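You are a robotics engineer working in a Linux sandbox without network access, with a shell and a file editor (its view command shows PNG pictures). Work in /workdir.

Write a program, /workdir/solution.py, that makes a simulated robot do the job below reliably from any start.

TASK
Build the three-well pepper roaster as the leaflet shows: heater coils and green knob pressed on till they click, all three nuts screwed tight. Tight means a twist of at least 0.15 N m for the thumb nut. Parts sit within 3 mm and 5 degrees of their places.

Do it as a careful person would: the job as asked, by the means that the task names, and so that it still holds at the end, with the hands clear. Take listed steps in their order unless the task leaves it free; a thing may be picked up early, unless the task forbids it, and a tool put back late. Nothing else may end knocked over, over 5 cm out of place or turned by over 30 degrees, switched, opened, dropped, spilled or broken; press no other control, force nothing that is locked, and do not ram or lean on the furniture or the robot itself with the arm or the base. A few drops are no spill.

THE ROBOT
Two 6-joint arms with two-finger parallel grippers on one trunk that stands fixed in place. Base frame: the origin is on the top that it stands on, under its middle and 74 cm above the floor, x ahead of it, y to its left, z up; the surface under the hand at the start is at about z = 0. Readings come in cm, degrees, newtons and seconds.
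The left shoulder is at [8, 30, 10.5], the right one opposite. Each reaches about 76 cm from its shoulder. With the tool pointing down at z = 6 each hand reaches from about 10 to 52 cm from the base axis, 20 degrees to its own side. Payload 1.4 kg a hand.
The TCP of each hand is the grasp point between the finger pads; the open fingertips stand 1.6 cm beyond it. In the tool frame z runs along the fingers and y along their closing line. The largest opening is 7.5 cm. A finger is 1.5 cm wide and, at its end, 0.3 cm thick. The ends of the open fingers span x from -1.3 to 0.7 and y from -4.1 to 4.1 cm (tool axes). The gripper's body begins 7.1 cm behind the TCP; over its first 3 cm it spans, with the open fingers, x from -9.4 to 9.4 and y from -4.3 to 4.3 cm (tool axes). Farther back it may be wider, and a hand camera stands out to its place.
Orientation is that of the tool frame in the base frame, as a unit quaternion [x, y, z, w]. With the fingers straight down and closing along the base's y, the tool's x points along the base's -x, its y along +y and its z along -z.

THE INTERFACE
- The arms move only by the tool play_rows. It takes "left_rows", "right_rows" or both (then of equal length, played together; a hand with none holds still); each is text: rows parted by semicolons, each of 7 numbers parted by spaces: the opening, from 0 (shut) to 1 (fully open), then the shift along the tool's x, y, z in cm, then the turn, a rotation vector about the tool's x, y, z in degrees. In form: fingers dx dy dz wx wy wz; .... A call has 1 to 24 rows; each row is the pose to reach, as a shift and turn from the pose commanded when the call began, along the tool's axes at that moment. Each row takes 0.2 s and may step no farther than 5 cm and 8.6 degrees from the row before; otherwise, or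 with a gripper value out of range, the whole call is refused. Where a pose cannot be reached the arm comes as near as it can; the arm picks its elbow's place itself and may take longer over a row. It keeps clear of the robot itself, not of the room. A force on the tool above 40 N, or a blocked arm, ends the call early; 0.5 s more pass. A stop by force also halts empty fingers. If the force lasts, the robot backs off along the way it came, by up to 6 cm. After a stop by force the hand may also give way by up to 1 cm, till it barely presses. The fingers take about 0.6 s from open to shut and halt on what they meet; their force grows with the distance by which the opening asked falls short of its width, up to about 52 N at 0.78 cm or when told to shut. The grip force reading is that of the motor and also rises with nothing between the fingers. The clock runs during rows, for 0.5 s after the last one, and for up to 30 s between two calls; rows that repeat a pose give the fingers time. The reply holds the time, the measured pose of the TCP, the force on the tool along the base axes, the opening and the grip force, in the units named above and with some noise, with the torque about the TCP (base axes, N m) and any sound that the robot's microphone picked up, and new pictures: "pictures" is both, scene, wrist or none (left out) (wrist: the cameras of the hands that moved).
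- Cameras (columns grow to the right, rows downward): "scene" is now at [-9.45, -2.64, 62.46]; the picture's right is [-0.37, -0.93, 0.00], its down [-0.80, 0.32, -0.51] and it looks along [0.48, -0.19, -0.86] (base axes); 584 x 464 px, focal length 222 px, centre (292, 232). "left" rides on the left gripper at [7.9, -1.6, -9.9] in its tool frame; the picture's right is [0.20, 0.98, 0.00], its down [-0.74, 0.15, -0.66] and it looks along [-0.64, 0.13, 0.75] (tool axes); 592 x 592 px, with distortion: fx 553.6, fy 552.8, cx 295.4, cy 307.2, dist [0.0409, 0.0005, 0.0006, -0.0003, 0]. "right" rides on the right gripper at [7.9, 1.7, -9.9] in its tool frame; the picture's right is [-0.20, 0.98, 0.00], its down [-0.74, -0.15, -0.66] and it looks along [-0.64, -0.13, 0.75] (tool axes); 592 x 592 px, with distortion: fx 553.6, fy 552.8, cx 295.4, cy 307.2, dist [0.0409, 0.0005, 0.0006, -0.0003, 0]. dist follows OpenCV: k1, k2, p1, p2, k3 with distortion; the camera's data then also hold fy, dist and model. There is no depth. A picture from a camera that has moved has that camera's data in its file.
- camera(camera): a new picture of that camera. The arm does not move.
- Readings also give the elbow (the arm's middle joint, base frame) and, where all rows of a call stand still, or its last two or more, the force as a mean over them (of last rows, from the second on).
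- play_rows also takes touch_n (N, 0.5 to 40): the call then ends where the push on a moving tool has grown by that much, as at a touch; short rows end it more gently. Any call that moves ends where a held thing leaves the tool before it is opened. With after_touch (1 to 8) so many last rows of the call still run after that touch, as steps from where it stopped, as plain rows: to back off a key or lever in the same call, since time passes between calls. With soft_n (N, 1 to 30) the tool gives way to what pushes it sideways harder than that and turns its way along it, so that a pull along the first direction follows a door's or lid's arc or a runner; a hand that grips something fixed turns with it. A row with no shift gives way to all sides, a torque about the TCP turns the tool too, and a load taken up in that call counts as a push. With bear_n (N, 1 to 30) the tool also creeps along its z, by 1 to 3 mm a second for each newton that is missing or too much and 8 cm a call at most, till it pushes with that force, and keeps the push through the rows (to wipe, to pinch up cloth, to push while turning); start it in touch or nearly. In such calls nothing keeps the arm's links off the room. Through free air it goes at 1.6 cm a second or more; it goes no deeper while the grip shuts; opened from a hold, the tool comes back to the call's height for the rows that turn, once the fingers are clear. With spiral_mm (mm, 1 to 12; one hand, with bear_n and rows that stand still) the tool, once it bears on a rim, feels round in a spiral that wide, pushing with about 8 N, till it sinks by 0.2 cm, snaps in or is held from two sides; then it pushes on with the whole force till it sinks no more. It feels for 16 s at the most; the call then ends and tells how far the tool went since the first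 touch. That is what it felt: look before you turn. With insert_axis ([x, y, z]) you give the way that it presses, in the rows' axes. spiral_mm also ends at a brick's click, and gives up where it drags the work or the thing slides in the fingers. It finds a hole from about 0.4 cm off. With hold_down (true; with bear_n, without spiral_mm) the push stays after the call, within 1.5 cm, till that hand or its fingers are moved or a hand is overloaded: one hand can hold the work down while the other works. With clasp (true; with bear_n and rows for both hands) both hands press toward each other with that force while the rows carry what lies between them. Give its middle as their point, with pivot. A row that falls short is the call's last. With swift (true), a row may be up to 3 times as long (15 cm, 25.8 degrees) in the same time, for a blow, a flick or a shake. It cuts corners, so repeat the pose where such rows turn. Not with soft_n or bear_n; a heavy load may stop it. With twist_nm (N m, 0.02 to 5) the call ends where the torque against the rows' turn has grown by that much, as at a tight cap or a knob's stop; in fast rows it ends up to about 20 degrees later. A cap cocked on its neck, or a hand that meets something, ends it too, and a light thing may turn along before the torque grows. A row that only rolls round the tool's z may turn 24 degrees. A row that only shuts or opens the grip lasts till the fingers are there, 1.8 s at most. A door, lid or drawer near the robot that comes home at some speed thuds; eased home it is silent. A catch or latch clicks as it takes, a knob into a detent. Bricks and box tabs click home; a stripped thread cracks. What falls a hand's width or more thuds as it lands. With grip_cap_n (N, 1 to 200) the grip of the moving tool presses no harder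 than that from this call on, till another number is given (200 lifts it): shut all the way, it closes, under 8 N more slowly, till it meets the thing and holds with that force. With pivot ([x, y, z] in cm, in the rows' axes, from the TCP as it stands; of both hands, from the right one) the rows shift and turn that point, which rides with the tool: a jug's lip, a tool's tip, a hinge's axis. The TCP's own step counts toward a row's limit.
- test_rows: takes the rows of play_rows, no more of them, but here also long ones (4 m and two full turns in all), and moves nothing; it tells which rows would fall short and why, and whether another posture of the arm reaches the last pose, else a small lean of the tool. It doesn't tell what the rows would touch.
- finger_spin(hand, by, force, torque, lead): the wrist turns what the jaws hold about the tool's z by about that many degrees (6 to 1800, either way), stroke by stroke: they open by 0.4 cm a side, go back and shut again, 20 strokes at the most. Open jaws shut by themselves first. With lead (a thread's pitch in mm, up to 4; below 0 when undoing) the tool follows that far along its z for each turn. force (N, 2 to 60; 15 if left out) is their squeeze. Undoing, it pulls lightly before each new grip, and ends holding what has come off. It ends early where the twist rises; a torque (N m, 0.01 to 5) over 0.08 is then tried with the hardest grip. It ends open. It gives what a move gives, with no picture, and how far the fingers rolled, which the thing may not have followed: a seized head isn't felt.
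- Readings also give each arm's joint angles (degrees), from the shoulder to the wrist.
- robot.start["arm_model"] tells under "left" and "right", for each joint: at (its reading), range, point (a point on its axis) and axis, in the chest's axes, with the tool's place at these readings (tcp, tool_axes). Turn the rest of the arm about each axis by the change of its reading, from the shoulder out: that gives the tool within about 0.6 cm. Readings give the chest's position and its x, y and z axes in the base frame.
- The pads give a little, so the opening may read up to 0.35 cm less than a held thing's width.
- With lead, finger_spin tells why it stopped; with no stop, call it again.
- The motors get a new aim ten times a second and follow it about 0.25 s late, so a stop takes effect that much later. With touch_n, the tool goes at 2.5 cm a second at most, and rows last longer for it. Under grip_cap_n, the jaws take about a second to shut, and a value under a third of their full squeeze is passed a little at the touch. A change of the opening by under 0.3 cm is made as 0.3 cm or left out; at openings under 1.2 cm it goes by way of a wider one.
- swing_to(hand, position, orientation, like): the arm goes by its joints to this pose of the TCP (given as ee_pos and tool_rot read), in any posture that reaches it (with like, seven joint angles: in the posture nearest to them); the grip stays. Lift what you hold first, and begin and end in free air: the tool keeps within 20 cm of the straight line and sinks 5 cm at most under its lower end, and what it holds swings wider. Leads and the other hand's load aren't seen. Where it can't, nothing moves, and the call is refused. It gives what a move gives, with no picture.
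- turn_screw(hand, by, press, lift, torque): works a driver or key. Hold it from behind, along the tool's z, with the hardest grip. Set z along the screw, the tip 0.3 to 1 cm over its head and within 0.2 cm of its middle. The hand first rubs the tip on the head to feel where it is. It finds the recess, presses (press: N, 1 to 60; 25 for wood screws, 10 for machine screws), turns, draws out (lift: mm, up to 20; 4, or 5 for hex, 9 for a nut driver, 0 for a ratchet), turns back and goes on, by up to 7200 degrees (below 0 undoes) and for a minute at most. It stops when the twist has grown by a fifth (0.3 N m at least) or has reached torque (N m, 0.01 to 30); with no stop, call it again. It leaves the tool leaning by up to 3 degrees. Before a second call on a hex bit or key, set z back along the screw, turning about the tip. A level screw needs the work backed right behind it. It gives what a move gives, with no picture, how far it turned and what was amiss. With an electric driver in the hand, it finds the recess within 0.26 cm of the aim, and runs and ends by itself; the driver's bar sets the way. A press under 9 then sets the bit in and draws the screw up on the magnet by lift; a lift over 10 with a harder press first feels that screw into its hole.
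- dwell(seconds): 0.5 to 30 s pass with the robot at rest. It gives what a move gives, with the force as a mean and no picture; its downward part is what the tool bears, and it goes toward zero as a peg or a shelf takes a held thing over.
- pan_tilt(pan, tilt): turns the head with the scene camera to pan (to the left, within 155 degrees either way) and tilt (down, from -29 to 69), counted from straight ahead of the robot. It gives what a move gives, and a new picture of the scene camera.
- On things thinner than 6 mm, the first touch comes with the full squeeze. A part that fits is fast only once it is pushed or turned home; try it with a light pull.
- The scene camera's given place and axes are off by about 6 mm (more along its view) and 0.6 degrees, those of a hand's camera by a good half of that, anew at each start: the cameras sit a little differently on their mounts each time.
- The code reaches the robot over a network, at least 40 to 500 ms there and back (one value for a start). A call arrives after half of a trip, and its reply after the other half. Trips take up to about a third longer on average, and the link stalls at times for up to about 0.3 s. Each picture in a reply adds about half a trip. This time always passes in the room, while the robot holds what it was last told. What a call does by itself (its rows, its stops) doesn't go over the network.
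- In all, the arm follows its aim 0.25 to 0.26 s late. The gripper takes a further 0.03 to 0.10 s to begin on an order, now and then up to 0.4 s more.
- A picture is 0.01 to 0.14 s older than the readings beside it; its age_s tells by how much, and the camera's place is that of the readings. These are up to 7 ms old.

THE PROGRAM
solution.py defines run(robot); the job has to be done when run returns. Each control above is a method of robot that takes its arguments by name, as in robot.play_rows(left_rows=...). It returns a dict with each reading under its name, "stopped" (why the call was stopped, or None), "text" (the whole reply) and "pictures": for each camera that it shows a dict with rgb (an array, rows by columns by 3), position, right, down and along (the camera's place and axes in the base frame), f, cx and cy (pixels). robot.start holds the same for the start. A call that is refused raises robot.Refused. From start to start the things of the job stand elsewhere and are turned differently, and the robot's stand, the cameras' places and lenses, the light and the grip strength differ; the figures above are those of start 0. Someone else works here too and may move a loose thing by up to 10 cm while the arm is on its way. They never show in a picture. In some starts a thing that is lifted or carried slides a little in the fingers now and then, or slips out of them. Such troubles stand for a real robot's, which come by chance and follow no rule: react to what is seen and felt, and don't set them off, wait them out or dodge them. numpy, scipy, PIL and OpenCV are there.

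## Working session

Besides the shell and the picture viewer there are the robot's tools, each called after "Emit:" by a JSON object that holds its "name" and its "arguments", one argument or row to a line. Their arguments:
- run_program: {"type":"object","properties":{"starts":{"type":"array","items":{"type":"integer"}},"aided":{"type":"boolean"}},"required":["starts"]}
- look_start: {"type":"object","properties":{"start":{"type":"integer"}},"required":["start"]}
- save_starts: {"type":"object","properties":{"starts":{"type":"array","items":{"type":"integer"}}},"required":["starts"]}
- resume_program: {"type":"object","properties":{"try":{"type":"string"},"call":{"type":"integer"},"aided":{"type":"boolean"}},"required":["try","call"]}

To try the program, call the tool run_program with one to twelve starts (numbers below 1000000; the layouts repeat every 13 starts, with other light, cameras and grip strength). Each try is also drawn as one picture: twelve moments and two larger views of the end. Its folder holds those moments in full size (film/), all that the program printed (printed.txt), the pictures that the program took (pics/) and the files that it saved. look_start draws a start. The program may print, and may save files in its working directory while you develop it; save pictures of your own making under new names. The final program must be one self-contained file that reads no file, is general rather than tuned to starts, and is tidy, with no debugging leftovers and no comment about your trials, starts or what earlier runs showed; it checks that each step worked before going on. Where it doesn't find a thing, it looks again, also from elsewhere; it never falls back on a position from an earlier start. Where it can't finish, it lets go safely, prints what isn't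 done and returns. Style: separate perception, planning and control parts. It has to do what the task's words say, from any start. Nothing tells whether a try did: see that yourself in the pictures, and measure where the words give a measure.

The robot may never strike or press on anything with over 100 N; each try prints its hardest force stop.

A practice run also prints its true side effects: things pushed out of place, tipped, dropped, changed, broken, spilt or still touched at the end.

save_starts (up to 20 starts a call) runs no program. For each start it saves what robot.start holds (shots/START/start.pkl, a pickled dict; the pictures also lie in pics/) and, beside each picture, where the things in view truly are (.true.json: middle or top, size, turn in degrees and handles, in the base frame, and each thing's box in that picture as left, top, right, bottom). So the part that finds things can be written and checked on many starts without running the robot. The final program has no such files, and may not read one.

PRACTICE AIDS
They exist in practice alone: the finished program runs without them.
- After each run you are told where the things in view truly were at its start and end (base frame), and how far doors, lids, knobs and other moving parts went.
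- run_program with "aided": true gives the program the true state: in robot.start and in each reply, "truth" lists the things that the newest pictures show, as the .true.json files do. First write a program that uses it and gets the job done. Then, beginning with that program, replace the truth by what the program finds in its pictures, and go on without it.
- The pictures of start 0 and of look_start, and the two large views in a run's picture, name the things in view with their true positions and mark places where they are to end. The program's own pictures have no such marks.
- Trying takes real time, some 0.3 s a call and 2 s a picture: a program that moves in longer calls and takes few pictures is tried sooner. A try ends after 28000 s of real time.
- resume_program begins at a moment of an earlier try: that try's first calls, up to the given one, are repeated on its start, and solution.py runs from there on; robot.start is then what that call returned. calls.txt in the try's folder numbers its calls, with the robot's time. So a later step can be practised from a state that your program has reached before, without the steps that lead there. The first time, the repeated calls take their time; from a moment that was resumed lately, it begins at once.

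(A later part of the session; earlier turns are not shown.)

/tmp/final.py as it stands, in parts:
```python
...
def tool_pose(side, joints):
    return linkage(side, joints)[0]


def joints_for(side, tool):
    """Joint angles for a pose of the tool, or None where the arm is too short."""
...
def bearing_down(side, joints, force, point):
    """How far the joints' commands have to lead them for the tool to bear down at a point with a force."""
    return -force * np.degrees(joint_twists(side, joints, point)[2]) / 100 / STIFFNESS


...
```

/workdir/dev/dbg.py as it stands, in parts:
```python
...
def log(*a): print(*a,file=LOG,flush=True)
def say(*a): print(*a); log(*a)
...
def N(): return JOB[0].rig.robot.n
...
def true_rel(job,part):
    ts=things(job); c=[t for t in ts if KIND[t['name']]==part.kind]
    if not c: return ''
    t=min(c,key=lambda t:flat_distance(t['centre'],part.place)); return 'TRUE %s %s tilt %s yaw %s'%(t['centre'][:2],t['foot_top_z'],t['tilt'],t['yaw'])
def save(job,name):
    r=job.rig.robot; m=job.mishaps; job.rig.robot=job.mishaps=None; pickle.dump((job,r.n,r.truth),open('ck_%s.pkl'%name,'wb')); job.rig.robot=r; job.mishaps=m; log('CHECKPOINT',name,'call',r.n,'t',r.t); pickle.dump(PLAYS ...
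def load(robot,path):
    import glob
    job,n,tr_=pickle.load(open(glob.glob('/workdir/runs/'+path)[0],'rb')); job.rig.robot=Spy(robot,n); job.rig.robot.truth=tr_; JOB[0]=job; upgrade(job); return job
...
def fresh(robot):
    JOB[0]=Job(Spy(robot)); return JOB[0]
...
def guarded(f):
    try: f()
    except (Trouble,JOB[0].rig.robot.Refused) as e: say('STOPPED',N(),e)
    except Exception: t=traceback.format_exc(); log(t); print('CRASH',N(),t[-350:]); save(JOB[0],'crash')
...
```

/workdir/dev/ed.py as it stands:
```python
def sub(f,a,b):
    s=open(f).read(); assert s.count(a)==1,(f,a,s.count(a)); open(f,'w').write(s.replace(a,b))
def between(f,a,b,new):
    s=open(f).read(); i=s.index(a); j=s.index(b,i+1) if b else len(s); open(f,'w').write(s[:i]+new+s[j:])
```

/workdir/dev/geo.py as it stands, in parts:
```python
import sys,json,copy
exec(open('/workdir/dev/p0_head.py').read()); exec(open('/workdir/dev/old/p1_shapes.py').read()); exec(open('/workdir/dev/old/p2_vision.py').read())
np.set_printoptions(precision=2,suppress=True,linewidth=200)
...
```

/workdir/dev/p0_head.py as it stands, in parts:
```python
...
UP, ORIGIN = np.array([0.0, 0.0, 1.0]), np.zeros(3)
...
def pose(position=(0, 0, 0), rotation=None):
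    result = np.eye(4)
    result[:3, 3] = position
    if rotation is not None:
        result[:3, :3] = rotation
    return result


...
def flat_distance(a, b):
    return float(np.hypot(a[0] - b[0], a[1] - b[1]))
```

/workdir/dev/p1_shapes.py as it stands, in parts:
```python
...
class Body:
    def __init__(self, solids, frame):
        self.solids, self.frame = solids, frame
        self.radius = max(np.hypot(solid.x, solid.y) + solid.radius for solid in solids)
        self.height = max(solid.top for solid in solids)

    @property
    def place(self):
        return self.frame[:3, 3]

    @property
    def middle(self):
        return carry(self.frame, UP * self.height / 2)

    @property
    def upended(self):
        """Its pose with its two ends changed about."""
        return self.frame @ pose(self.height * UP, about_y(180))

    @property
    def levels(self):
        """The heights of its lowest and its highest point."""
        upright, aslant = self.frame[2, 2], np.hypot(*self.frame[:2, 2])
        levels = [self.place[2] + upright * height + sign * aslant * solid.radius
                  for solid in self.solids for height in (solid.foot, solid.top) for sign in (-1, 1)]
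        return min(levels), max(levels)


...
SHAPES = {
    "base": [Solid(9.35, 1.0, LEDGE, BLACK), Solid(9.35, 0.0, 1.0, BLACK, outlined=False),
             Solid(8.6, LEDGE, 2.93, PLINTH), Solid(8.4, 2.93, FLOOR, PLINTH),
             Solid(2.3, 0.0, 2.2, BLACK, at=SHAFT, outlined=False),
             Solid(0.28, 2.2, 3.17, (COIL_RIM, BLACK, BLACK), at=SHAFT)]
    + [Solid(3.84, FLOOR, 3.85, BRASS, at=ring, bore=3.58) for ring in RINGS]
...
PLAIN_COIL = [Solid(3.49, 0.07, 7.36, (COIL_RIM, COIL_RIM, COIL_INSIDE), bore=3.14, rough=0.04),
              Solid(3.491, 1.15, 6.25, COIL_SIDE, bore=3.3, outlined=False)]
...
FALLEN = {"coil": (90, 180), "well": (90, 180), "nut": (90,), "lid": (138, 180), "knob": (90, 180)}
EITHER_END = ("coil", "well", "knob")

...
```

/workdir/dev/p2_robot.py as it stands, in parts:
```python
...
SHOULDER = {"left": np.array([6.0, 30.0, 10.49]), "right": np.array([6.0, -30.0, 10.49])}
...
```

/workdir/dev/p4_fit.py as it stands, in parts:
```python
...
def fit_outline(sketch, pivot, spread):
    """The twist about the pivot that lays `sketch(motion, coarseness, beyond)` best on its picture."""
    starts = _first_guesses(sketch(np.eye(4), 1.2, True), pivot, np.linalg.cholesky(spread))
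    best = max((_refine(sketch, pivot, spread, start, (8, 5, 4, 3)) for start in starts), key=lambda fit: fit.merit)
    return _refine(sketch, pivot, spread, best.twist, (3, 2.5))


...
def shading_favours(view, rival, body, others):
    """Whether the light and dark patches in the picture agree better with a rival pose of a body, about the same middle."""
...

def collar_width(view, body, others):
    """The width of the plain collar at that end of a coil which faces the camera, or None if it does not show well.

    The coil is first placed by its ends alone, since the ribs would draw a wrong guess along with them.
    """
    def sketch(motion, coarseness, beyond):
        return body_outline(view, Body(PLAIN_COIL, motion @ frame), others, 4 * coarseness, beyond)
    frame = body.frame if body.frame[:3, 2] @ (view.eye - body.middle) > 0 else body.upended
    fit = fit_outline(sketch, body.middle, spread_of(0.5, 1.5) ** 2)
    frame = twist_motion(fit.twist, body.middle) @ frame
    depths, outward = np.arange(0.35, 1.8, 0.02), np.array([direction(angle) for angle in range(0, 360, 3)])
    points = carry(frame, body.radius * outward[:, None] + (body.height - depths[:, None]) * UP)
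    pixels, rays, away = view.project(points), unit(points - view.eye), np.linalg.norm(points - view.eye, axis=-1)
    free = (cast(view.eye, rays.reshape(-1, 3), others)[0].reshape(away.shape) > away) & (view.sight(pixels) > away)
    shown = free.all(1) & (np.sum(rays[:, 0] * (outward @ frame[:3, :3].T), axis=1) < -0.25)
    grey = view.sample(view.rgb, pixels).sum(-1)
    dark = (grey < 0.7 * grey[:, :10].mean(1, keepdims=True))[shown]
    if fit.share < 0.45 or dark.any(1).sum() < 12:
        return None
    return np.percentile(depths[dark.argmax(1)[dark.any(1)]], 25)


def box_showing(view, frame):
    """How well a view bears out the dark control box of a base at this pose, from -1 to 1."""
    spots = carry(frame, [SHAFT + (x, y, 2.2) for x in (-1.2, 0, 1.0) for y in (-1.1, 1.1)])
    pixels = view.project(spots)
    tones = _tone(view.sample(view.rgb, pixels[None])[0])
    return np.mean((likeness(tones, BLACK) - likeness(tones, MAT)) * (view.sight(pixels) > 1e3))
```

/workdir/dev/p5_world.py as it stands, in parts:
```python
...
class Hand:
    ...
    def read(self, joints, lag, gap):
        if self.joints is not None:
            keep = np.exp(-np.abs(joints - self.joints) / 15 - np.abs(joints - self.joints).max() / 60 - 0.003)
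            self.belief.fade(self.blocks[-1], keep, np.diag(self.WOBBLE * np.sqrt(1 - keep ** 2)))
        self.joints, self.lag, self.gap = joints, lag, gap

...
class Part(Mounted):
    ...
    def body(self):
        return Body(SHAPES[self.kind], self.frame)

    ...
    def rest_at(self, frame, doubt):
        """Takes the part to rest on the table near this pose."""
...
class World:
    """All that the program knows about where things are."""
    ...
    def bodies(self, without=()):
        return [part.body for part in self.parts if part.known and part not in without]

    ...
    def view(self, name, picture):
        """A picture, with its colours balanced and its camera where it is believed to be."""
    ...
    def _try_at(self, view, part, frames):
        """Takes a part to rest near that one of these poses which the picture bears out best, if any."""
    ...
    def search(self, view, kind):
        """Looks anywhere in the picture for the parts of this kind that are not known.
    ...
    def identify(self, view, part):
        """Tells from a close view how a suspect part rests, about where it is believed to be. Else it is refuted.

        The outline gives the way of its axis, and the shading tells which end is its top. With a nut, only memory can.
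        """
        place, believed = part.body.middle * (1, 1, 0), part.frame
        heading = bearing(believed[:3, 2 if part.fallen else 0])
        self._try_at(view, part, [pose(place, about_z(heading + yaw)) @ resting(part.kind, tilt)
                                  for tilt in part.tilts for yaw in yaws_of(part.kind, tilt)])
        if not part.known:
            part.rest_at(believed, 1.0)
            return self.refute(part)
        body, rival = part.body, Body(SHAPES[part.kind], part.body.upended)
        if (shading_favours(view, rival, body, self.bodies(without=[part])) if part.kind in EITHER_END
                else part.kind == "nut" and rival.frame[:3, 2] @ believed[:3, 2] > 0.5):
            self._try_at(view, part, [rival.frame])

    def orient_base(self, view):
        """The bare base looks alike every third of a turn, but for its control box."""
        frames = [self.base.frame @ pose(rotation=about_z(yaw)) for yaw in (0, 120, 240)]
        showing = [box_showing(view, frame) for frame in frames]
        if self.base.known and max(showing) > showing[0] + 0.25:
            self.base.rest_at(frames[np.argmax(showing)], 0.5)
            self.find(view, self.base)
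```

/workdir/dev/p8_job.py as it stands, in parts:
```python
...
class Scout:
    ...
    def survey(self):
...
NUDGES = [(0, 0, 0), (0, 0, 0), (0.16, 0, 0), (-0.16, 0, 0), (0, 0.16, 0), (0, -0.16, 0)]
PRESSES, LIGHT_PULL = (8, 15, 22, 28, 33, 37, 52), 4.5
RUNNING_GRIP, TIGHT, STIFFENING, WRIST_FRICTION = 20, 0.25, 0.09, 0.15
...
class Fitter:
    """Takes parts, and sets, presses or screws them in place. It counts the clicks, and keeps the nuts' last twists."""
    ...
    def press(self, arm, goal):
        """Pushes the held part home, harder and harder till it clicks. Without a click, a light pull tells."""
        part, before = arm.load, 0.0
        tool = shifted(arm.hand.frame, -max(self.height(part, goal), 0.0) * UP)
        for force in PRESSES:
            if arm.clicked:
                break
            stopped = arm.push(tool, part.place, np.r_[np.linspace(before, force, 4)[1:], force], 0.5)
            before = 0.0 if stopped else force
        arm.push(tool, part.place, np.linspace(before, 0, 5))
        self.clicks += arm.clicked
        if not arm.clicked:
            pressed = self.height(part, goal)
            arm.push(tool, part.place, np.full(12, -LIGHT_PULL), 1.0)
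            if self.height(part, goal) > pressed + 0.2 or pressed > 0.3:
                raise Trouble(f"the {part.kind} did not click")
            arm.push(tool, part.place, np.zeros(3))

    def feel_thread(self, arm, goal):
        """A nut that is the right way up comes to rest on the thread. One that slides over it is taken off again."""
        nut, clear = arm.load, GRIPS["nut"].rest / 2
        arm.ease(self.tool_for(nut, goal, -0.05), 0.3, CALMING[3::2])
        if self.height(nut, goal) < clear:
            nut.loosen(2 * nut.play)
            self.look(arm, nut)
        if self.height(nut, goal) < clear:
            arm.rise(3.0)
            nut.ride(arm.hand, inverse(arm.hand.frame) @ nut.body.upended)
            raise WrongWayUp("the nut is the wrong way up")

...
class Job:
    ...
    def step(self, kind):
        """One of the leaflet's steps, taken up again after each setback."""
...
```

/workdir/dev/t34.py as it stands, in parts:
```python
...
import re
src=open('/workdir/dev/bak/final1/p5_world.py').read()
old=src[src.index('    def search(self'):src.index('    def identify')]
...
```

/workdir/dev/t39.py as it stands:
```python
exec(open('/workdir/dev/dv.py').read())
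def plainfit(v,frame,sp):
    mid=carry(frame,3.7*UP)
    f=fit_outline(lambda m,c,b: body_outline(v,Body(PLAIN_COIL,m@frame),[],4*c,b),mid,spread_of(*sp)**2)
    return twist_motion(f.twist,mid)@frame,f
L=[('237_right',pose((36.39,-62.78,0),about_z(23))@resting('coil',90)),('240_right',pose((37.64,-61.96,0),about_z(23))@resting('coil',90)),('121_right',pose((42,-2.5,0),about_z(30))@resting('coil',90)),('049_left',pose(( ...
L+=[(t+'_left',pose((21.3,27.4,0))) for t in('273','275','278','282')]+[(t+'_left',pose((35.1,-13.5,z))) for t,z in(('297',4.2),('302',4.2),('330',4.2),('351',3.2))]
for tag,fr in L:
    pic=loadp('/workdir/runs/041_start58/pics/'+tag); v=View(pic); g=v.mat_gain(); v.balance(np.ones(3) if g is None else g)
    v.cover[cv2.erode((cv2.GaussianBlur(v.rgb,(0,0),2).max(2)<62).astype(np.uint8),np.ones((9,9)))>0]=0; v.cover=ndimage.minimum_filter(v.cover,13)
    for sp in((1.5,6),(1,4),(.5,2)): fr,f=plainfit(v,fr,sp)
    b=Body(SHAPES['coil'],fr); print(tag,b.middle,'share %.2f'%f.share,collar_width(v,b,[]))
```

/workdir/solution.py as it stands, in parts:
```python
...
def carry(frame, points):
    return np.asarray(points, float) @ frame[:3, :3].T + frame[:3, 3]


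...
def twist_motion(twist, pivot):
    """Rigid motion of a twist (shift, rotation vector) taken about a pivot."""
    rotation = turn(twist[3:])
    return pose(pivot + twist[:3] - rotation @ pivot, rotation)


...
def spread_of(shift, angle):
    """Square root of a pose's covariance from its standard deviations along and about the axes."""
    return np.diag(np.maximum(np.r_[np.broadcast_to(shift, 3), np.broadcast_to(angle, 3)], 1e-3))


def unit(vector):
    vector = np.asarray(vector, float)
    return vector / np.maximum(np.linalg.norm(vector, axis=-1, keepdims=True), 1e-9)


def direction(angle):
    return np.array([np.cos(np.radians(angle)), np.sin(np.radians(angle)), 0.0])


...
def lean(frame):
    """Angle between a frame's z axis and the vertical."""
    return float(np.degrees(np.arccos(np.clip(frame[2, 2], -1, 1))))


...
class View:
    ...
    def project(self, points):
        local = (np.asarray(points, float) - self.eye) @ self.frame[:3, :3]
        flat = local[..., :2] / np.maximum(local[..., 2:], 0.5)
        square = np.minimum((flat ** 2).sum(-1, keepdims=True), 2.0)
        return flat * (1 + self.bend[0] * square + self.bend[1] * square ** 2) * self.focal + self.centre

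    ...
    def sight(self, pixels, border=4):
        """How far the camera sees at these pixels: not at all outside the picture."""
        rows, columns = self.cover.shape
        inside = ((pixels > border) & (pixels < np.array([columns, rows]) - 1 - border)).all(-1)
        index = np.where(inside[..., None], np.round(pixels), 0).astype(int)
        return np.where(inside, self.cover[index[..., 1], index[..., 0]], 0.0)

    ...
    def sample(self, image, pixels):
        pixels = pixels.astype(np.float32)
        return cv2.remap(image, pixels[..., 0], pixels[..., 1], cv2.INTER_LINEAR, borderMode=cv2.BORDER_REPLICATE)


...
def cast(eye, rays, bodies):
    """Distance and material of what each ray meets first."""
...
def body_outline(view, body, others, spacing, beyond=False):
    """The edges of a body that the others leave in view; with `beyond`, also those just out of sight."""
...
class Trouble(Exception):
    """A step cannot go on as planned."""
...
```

```bash
cd /workdir/dev; grep -o "pickle.dump(PLAYS.*" dbg.py; cat > t40.py <<'E'
exec(open('/workdir/dev/dv.py').read())
import re
rows=[]
for d in sorted(glob.glob('/workdir/runs/03[179]_start*')):
    f=glob.glob(d+'/plays*.pkl')
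    if not f: continue
    P={p[0]:p for p in pickle.load(open(f[0],'rb'))}; o=[]
    for l in open(d+'/log.txt'):
        m=re.search(r'\[(\d+)\] push 22 ',l)
        if m:
            n,side,kind,aims,j,F,*_=P[int(m.group(1))]
            if kind not in('coil','knob'): continue
            T=tool_pose(side,j); pt=T[:3,3]-(6 if kind=='coil' else 1)*UP
            lead=bearing_down(side,j,28,pt); lag=np.linalg.norm(tool_pose(side,j+lead)[:3,3]-T[:3,3])
            o.append('%s%s r%.0f lag%.1f j%.1f'%(kind[0],side[0],flat_distance(T[:3,3],SHOULDER[side]),lag,np.abs(lead).max()))
    print(d[-11:],' | '.join(o))
j=np.array([53.7,43.8,52.1,57.2,81.8,-7.2]); T=tool_pose('left',j); j=joints_for('left',pose((35.43,-13.17,9.72),Rotation.from_quat([0.506,0.828,-0.156,0.186]).as_matrix()))
T=tool_pose('left',j); pt=np.array([35.2,-15,3.3])
for F in (22,24,26,28):
    lead=bearing_down('left',j,F,pt); print(F,np.linalg.norm(tool_pose('left',j+lead)[:3,3]-T[:3,3]),lead)
E
python t40.py; grep -h "blocked" ../runs/03[179]_start*/log.txt | cut -c1-140 | head
```

```text
pickle.dump(PLAYS,open('plays.pkl','wb'))
031_start13 cr r24 lag7.7 j7.8 | cr r29 lag5.8 j5.9 | cr r22 lag7.5 j14.2 | kr r14 lag6.7 j14.3
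031_start14 cl r53 lag14.1 j10.8 | cr r28 lag7.0 j5.7 | cr r25 lag4.1 j4.8 | kr r20 lag6.4 j15.4
031_start15 cr r22 lag7.5 j7.5 | cr r28 lag5.6 j6.7 | cr r20 lag7.3 j18.0 | kr r13 lag9.1 j22.0
031_start17 cl r39 lag8.0 j7.5 | cl r31 lag6.9 j6.5 | cr r39 lag7.7 j7.5 | kl r29 lag8.0 j14.2
031_start19 cl r52 lag13.3 j10.0 | cr r29 lag5.5 j5.4 | cr r25 lag3.9 j4.6 | kr r19 lag5.8 j13.9
031_start20 cr r24 lag8.4 j9.0 | cr r29 lag5.2 j6.2 | cr r22 lag6.1 j10.3 | kr r15 lag6.9 j15.1
031_start21 cl r41 lag9.0 j7.9 | cl r39 lag7.3 j7.3 | cl r33 lag5.6 j6.3 | kl r30 lag7.3 j14.9
031_start22 cr r21 lag7.1 j15.4 | cr r28 lag5.0 j6.2 | cr r23 lag6.4 j14.6 | kr r13 lag9.2 j21.9
031_start23 cl r52 lag14.2 j11.1 | cr r30 lag5.2 j5.7 | cr r25 lag5.4 j5.3 | kr r21 lag5.8 j13.8
031_start24 cl r39 lag7.7 j7.4 | cl r37 lag7.5 j7.0 | cl r31 lag5.5 j5.9 | kl r28 lag7.8 j14.2
037_start25 cr r24 lag6.5 j14.6 | cr r23 lag4.2 j5.0 | cr r29 lag5.6 j5.5 | kr r13 lag6.6 j14.8
037_start26 cr r24 lag7.8 j7.8 | cr r29 lag5.8 j6.1 | cr r22 lag7.5 j14.1 | kr r14 lag6.5 j14.3
037_start27 cl r53 lag14.1 j10.7 | cr r29 lag7.2 j5.7 | cr r25 lag4.3 j4.8 | kr r20 lag5.4 j13.0
037_start28 cr r22 lag7.7 j7.9 | cr r28 lag5.7 j6.4 | cr r20 lag7.8 j18.1 | kr r13 lag9.2 j22.3
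037_start30 cl r39 lag7.8 j7.4 | cl r37 lag7.5 j7.1 | cl r32 lag5.8 j5.9 | kl r29 lag6.8 j12.3
037_start32 cl r45 lag13.8 j13.4 | cr r25 lag4.2 j4.7 | cr r32 lag5.6 j6.1 | kr r19 lag5.8 j13.6
037_start33 cr r22 lag7.4 j7.0 | cr r30 lag5.1 j5.6 | cr r25 lag6.9 j15.6 | kr r15 lag6.9 j14.9
037_start34 cl r41 lag8.0 j7.9 | cl r39 lag7.3 j7.3 | cl r33 lag5.6 j6.3 | kl r30 lag7.2 j14.3
037_start35 cr r28 lag5.9 j6.8 | cr r21 lag3.4 j4.7 | cr r23 lag6.4 j14.6 | kr r13 lag9.0 j21.5
037_start36 cl r52 lag14.1 j10.9 | cr r30 lag7.7 j6.0 | cr r25 lag5.3 j7.2 | kr r21 lag5.9 j14.2
037_start37 cl r39 lag7.7 j7.4 | cl r37 lag7.4 j7.0 | cl r31 lag5.6 j5.8 | kl r28 lag6.4 j11.3
037_start43 cl r39 lag7.9 j7.5 | cl r37 lag7.4 j7.1 | cl r32 lag5.8 j5.9 | kl r29 lag6.8 j12.2
039_start25 cr r24 lag7.6 j7.3 | cr r30 lag5.9 j6.7 | cr r22 lag7.7 j15.0 | kr r13 lag6.6 j14.9
039_start40 cl r53 lag14.1 j10.7 | cr r25 lag4.1 j4.8 | cr r30 lag5.9 j9.5 | kr r20 lag5.4 j12.9
039_start43 cl r39 lag7.9 j7.5 | cl r37 lag7.4 j7.1 | cl r31 lag5.5 j5.9 | kl r29 lag6.8 j12.2
039_start45 cl r45 lag13.9 j13.5 | cr r33 lag7.7 j10.8 | cr r25 lag3.9 j4.6 | kr r19 lag5.8 j14.0
039_start49 cl r52 lag14.2 j11.2 | cr r30 lag7.9 j6.4 | cr r25 lag5.3 j7.2 | kr r21 lag5.9 j14.1
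039_start53 cl r46 lag10.0 j8.9 | cr r25 lag4.6 j6.6 | cr r33 lag6.5 j6.2 | kr r20 lag5.4 j13.0
22 12.103382601607962 [-0.    8.12  5.24 10.45  3.49 -0.86]
24 13.106909436162875 [-0.    8.86  5.72 11.4   3.81 -0.94]
26 14.092874371570772 [-0.    9.6   6.2  12.36  4.13 -1.02]
28 15.060977024608835 [-0.   10.34  6.67 13.31  4.44 -1.1 ]
```

```bash
cd /workdir/dev; cat > x12.py <<'E'


def run(robot):
    r = robot.start
    def show(tag, r):
        print(tag, "t", r["time_s"], r["left_ee_pos"], r["left_contact_force"], r.get("left_mean force"), r.get("heard"), r["stopped"])
    def still(n, **k):
        R = Rotation.from_quat(r["left_tool_rot"]).as_matrix()
        if k: k["insert_axis"] = list(R.T @ -UP)
        return robot.play_rows(left_rows=";".join(["0 0 0 0 0 0 0"] * n), **k)
    show("start", r)
    r = still(24, bear_n=30); show("bear30", r)
    r = still(4); show("still", r)
    r = still(24, bear_n=30); show("bear30", r)
    r = still(4); show("still", r)
    r = still(24, bear_n=1); show("bear1", r)
    r = still(4); show("still", r)
    r = still(24, bear_n=1); show("bear1", r)
    r = still(4); show("still", r)
    r = robot.play_rows(left_rows=";".join(["1 0 0 0 0 0 0"] * 6)); show("open", r)
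E
cat p[0-9]_*.py x12.py > ../solution.py
```

```text
(no output)
```

Emit:
{"name": "resume_program", "arguments": {
  "try": "041_start58",
  "call": 299
}}

```text
start 58: the program ran to its end; ended at 967 s after 9 calls; force stops 0; side effects: pr heater is still touched; pr heater is still touched; picture: runs/047_start58/film.png
truly, at the start (base frame, cm): roaster base middle [28.4, -15.0, 7.8], turned -90.0 degrees; clay well middle [44.9, -8.7, 5.6], turned -100.0 degrees; clay well middle [45.9, 9.3, 5.6], turned -124.0 degrees; clay well middle [42.7, 20.1, 5.6], turned -107.0 degrees; roaster shell middle [40.5, -38.0, 5.6], turned -89.0 degrees; roaster top plate middle [21.3, -54.7, 1.4], turned -63.0 degrees; well lid middle [26.7, -0.2, 1.6], turned -97.0 degrees; well lid middle [15.1, 1.8, 1.6], turned -95.0 degrees; well lid middle [11.2, 11.7, 1.6], turned -104.0 degrees; heater coil middle [36.3, 1.0, 3.7], turned -89.0 degrees; heater coil middle [27.9, 11.0, 3.7], turned -92.0 degrees; heater coil middle [28.2, 26.4, 3.7], turned -98.0 degrees; thumb nut middle [12.6, -17.2, 0.7], turned -68.0 degrees; thumb nut middle [26.2, -35.2, 0.7], turned -125.0 degrees; green knob middle [15.0, -10.3, 0.9], turned -108.0 degrees; leaflet middle [62.2, -26.7, 13.3], turned -92.0 degrees
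truly, at the end (base frame, cm): roaster base middle [28.4, -15.0, 7.8], turned -90.0 degrees; clay well middle [26.6, 9.6, 5.6], turned -74.0 degrees; clay well middle [46.0, 9.4, 5.6], turned -123.0 degrees; clay well middle [42.7, 20.1, 5.6], turned -107.0 degrees; roaster shell middle [40.5, -38.0, 5.6], turned -89.0 degrees; roaster top plate middle [21.3, -54.7, 1.4], turned -63.0 degrees; well lid middle [26.7, -0.2, 1.6], turned -97.0 degrees; well lid middle [15.1, 1.8, 1.6], turned -95.0 degrees; well lid middle [11.2, 11.7, 1.6], turned -104.0 degrees; heater coil middle [35.1, -15.0, 6.9], turned 33.0 degrees; heater coil middle [28.2, -19.0, 6.9], turned 167.0 degrees; heater coil middle [28.2, -11.0, 6.9], turned -108.0 degrees; thumb nut middle [12.6, -17.2, 0.7], turned -68.0 degrees; thumb nut middle [26.2, -35.2, 0.7], turned -125.0 degrees; green knob middle [15.0, -10.3, 0.9], turned -108.0 degrees; leaflet middle [62.2, -26.7, 13.3], turned -92.0 degrees
start t 935.9 [35.43, -13.17, 9.72] [-0.2, 1.3, 0.5] None None stopped in row 9 (left hand): the arm was blocked; the commanded pose is now the measured one
bear30 t 941.5 [35.51, -13.42, 9.21] [-4.3, 8.2, 23.8] [-1.56, 3.29, 19.05] None None
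still t 943.0 [35.51, -13.42, 9.21] [-5.0, 8.2, 22.9] [-4.89, 7.55, 23.68] None None
bear30 t 948.6 [35.46, -13.38, 8.37] [-5.1, 7.0, 31.0] [-5.22, 8.59, 28.8] None None
still t 950.2 [35.46, -13.38, 8.38] [-5.2, 8.7, 30.9] [-5.55, 8.27, 31.42] None None
bear1 t 955.7 [35.72, -13.85, 9.76] [-7.2, 9.9, 5.9] [-7.64, 10.71, 11.21] None None
still t 957.3 [35.72, -13.85, 9.76] [-6.2, 9.2, 6.1] [-6.9, 9.19, 5.55] None None
bear1 t 962.9 [35.72, -13.91, 9.84] [-5.9, 8.3, 2.2] [-6.83, 8.93, 4.21] None None
still t 964.5 [35.72, -13.91, 9.84] [-7.3, 9.4, 3.9] [-6.67, 8.93, 3.57] None None
open t 966.6 [35.87, -13.62, 8.39] [-1.5, 4.3, 2.9] [-2.12, 3.87, 2.98] None None
```

```bash
cd /workdir/dev; python - <<'E'
from ed import *
between('p4_fit.py','def collar_width','def box_showing','''def collar_width(view, body, others):
    """The width of the plain collar at that end of a coil which faces the camera, or None if it does not show well.

    The coil is first placed by its ends alone, since the ribs would draw a wrong guess along with them.
    """
    facing = body.frame if body.top_faces(view.eye) else body.upended

    def sketch(motion, coarseness, beyond):
        return body_outline(view, Body(PLAIN_COIL, motion @ facing), others, 4 * coarseness, beyond)
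    fit = fit_outline(sketch, body.middle, spread_of(0.5, 1.5) ** 2)
    frame = twist_motion(fit.twist, body.middle) @ facing
    depths, outward = np.arange(0.35, 1.8, 0.02), np.array([direction(angle) for angle in range(0, 360, 3)])
    points = carry(frame, body.radius * outward[:, None] + (body.height - depths[:, None]) * UP)
    pixels, rays, away = view.project(points), unit(points - view.eye), np.linalg.norm(points - view.eye, axis=-1)
    free = (cast(view.eye, rays.reshape(-1, 3), others)[0].reshape(away.shape) > away) & (view.sight(pixels) > away)
    toward_eye = -rays[:, 0] @ frame[:3, :3]
    shown = free.all(1) & (np.sum(toward_eye * outward, axis=1) > 0.25) & (toward_eye[:, 2] > 0.25)
    grey = view.sample(view.rgb, pixels).sum(-1)[shown]
    first_ribs = [depths[np.argmax(dark)] for dark in grey < 0.7 * grey[:, :10].mean(1, keepdims=True) if dark.any()]
    return np.percentile(first_ribs, 25) if fit.share > 0.45 and len(first_ribs) >= 12 else None


def seems_upended(view, body, others):
    """Whether a close view has a body's two ends the other way about. A coil's foot has the wider collar."""
    collar = collar_width(view, body, others) if body.solids is SHAPES["coil"] else None
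    if collar is None:
        return shading_favours(view, Body(body.solids, body.upended), body, others)
    return (collar > WIDEST_TOP_COLLAR) == body.top_faces(view.eye)


''')
sub('p1_shapes.py','''    @property
    def levels(self):''','''    def top_faces(self, point):
        return self.frame[:3, 2] @ (point - self.middle) > 0

    @property
    def levels(self):''')
sub('p1_shapes.py','''EITHER_END = ("coil", "well", "knob")''','''EITHER_END, WIDEST_TOP_COLLAR = ("coil", "well", "knob"), 1.0''')
between('p5_world.py','''        body, rival = part.body, Body(SHAPES[part.kind], part.body.upended)''','''    def orient_base''','''        if (seems_upended(view, part.body, self.bodies(without=[part])) if part.kind in EITHER_END
                else part.kind == "nut" and part.frame[:3, 2] @ believed[:3, 2] < -0.5):
            self._try_at(view, part, [part.body.upended])

''')
sub('p5_world.py','''The outline gives the way of its axis, and the shading tells which end is its top. With a nut, only memory can.''','''The outline gives the way of its axis, and its looks tell which end is its top. With a nut, only memory can.''')
sub('p8_job.py','''PRESSES, LIGHT_PULL = (8, 15, 22, 28, 33, 37, 52), 4.5''','''PRESSES = (8, 15, 22, 28, 33, 37, 52)''')
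sub('p8_job.py','''till it clicks. Without a click, a light pull tells."""''','''till it clicks."""''')
between('p8_job.py','''        self.clicks += arm.clicked''','''    def feel_thread''','''        if not arm.clicked:
            raise Trouble(f"the {part.kind} did not click")
        self.clicks += 1

''')
E
cat > x13.py <<'E'


def run(robot):
    job=fresh(robot); W=job.world; G=globals(); real=G['seems_upended']; old_id=World.identify; old_press=Fitter.press
    mode='B' if int(robot.start['left_ee_pos'][0]*100)%2 else 'A'; S=dict(cheat=True,believed=None,p=None); say('mode',mode)
    def seems(view,body,others):
        r=real(view,body,others); say('  [%d] collar'%N(),collar_width(view,body,others) if body.solids is SHAPES['coil'] else '-','top faces',body.top_faces(view.eye),'lean %.0f'%lean(body.frame),'flip',r,'cheat',S['cheat'])
        return body.frame[:3,2]@S['believed'][:3,2]<-0.5 if S['cheat'] and S['part'] is S['p'] else r
    def identify(s,view,part):
        S['believed'],S['part']=part.frame,part
        if mode=='A' and part is S['p'] and not part.fallen: S['cheat']=False
        old_id(s,view,part); say('   -> known',part.known,'lean %.0f'%lean(part.frame),true_rel(job,part)[-22:])
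    def press(s,arm,goal):
        if arm.load is S['p']: S['cheat']=False
        old_press(s,arm,goal); say('  [%d] clicked'%N(),arm.side)
    G['seems_upended']=seems; World.identify=identify; Fitter.press=press
    def go():
        job.scout.survey()
        coils=sorted((p for p in W.parts if p.kind=='coil'),key=lambda p:p.place[1])
        p=S['p']=coils[int(robot.start['right_ee_pos'][0]*100)%3]; p.suspect=True; p.rest_at(p.body.upended,0.2); p.suspect=False
        job.step('coil')
    guarded(go); guarded(job.wind_up); save(job,'end'); say('t=%.0f clicks'%job.rig.robot.t,job.fitter.clicks)
E
cat p[0-9]_*.py > ../solution.py; python unused.py; python t39.py; ./mk.sh x13.py; grep -n "def guarded" -A8 dbg.py
```

```text
def run
undefined []
long lines 0 130
237_right [ 36.81 -62.72   3.2 ] share 0.79 1.1300000000000008
240_right [ 37.77 -62.     3.89] share 0.65 None
121_right [42.48 -3.81  4.62] share 0.16 None
049_left [27.1  27.8   3.32] share 0.72 0.7500000000000003
273_left [21.26 27.45  3.09] share 0.94 1.1700000000000008
275_left [21.73 27.43  3.15] share 0.92 None
278_left [21.91 27.46  3.22] share 0.94 1.300000000000001
282_left [22.1  27.46  3.28] share 0.80 1.365000000000001
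297_left [ 35.5  -13.67   7.7 ] share 0.42 None
302_left [ 35.51 -13.71   7.98] share 0.42 None
330_left [ 35.45 -12.87   7.87] share 0.48 None
351_left [ 35.11 -12.93   6.96] share 0.65 1.0700000000000007
100:def guarded(f):
101-    try: f()
102-    except (Trouble,JOB[0].rig.robot.Refused) as e: say('STOPPED',N(),e)
103-    except Exception: t=traceback.format_exc(); log(t); print('CRASH',N(),t[-350:]); save(JOB[0],'crash')
104-def conclude(job):
105-    guarded(job.wind_up); job.report(); job.rig.view('scene'); say('end call %d t=%.0f cpu=%.0f'%(N(),job.rig.robot.t,time.process_time())); save(job,'end')
```

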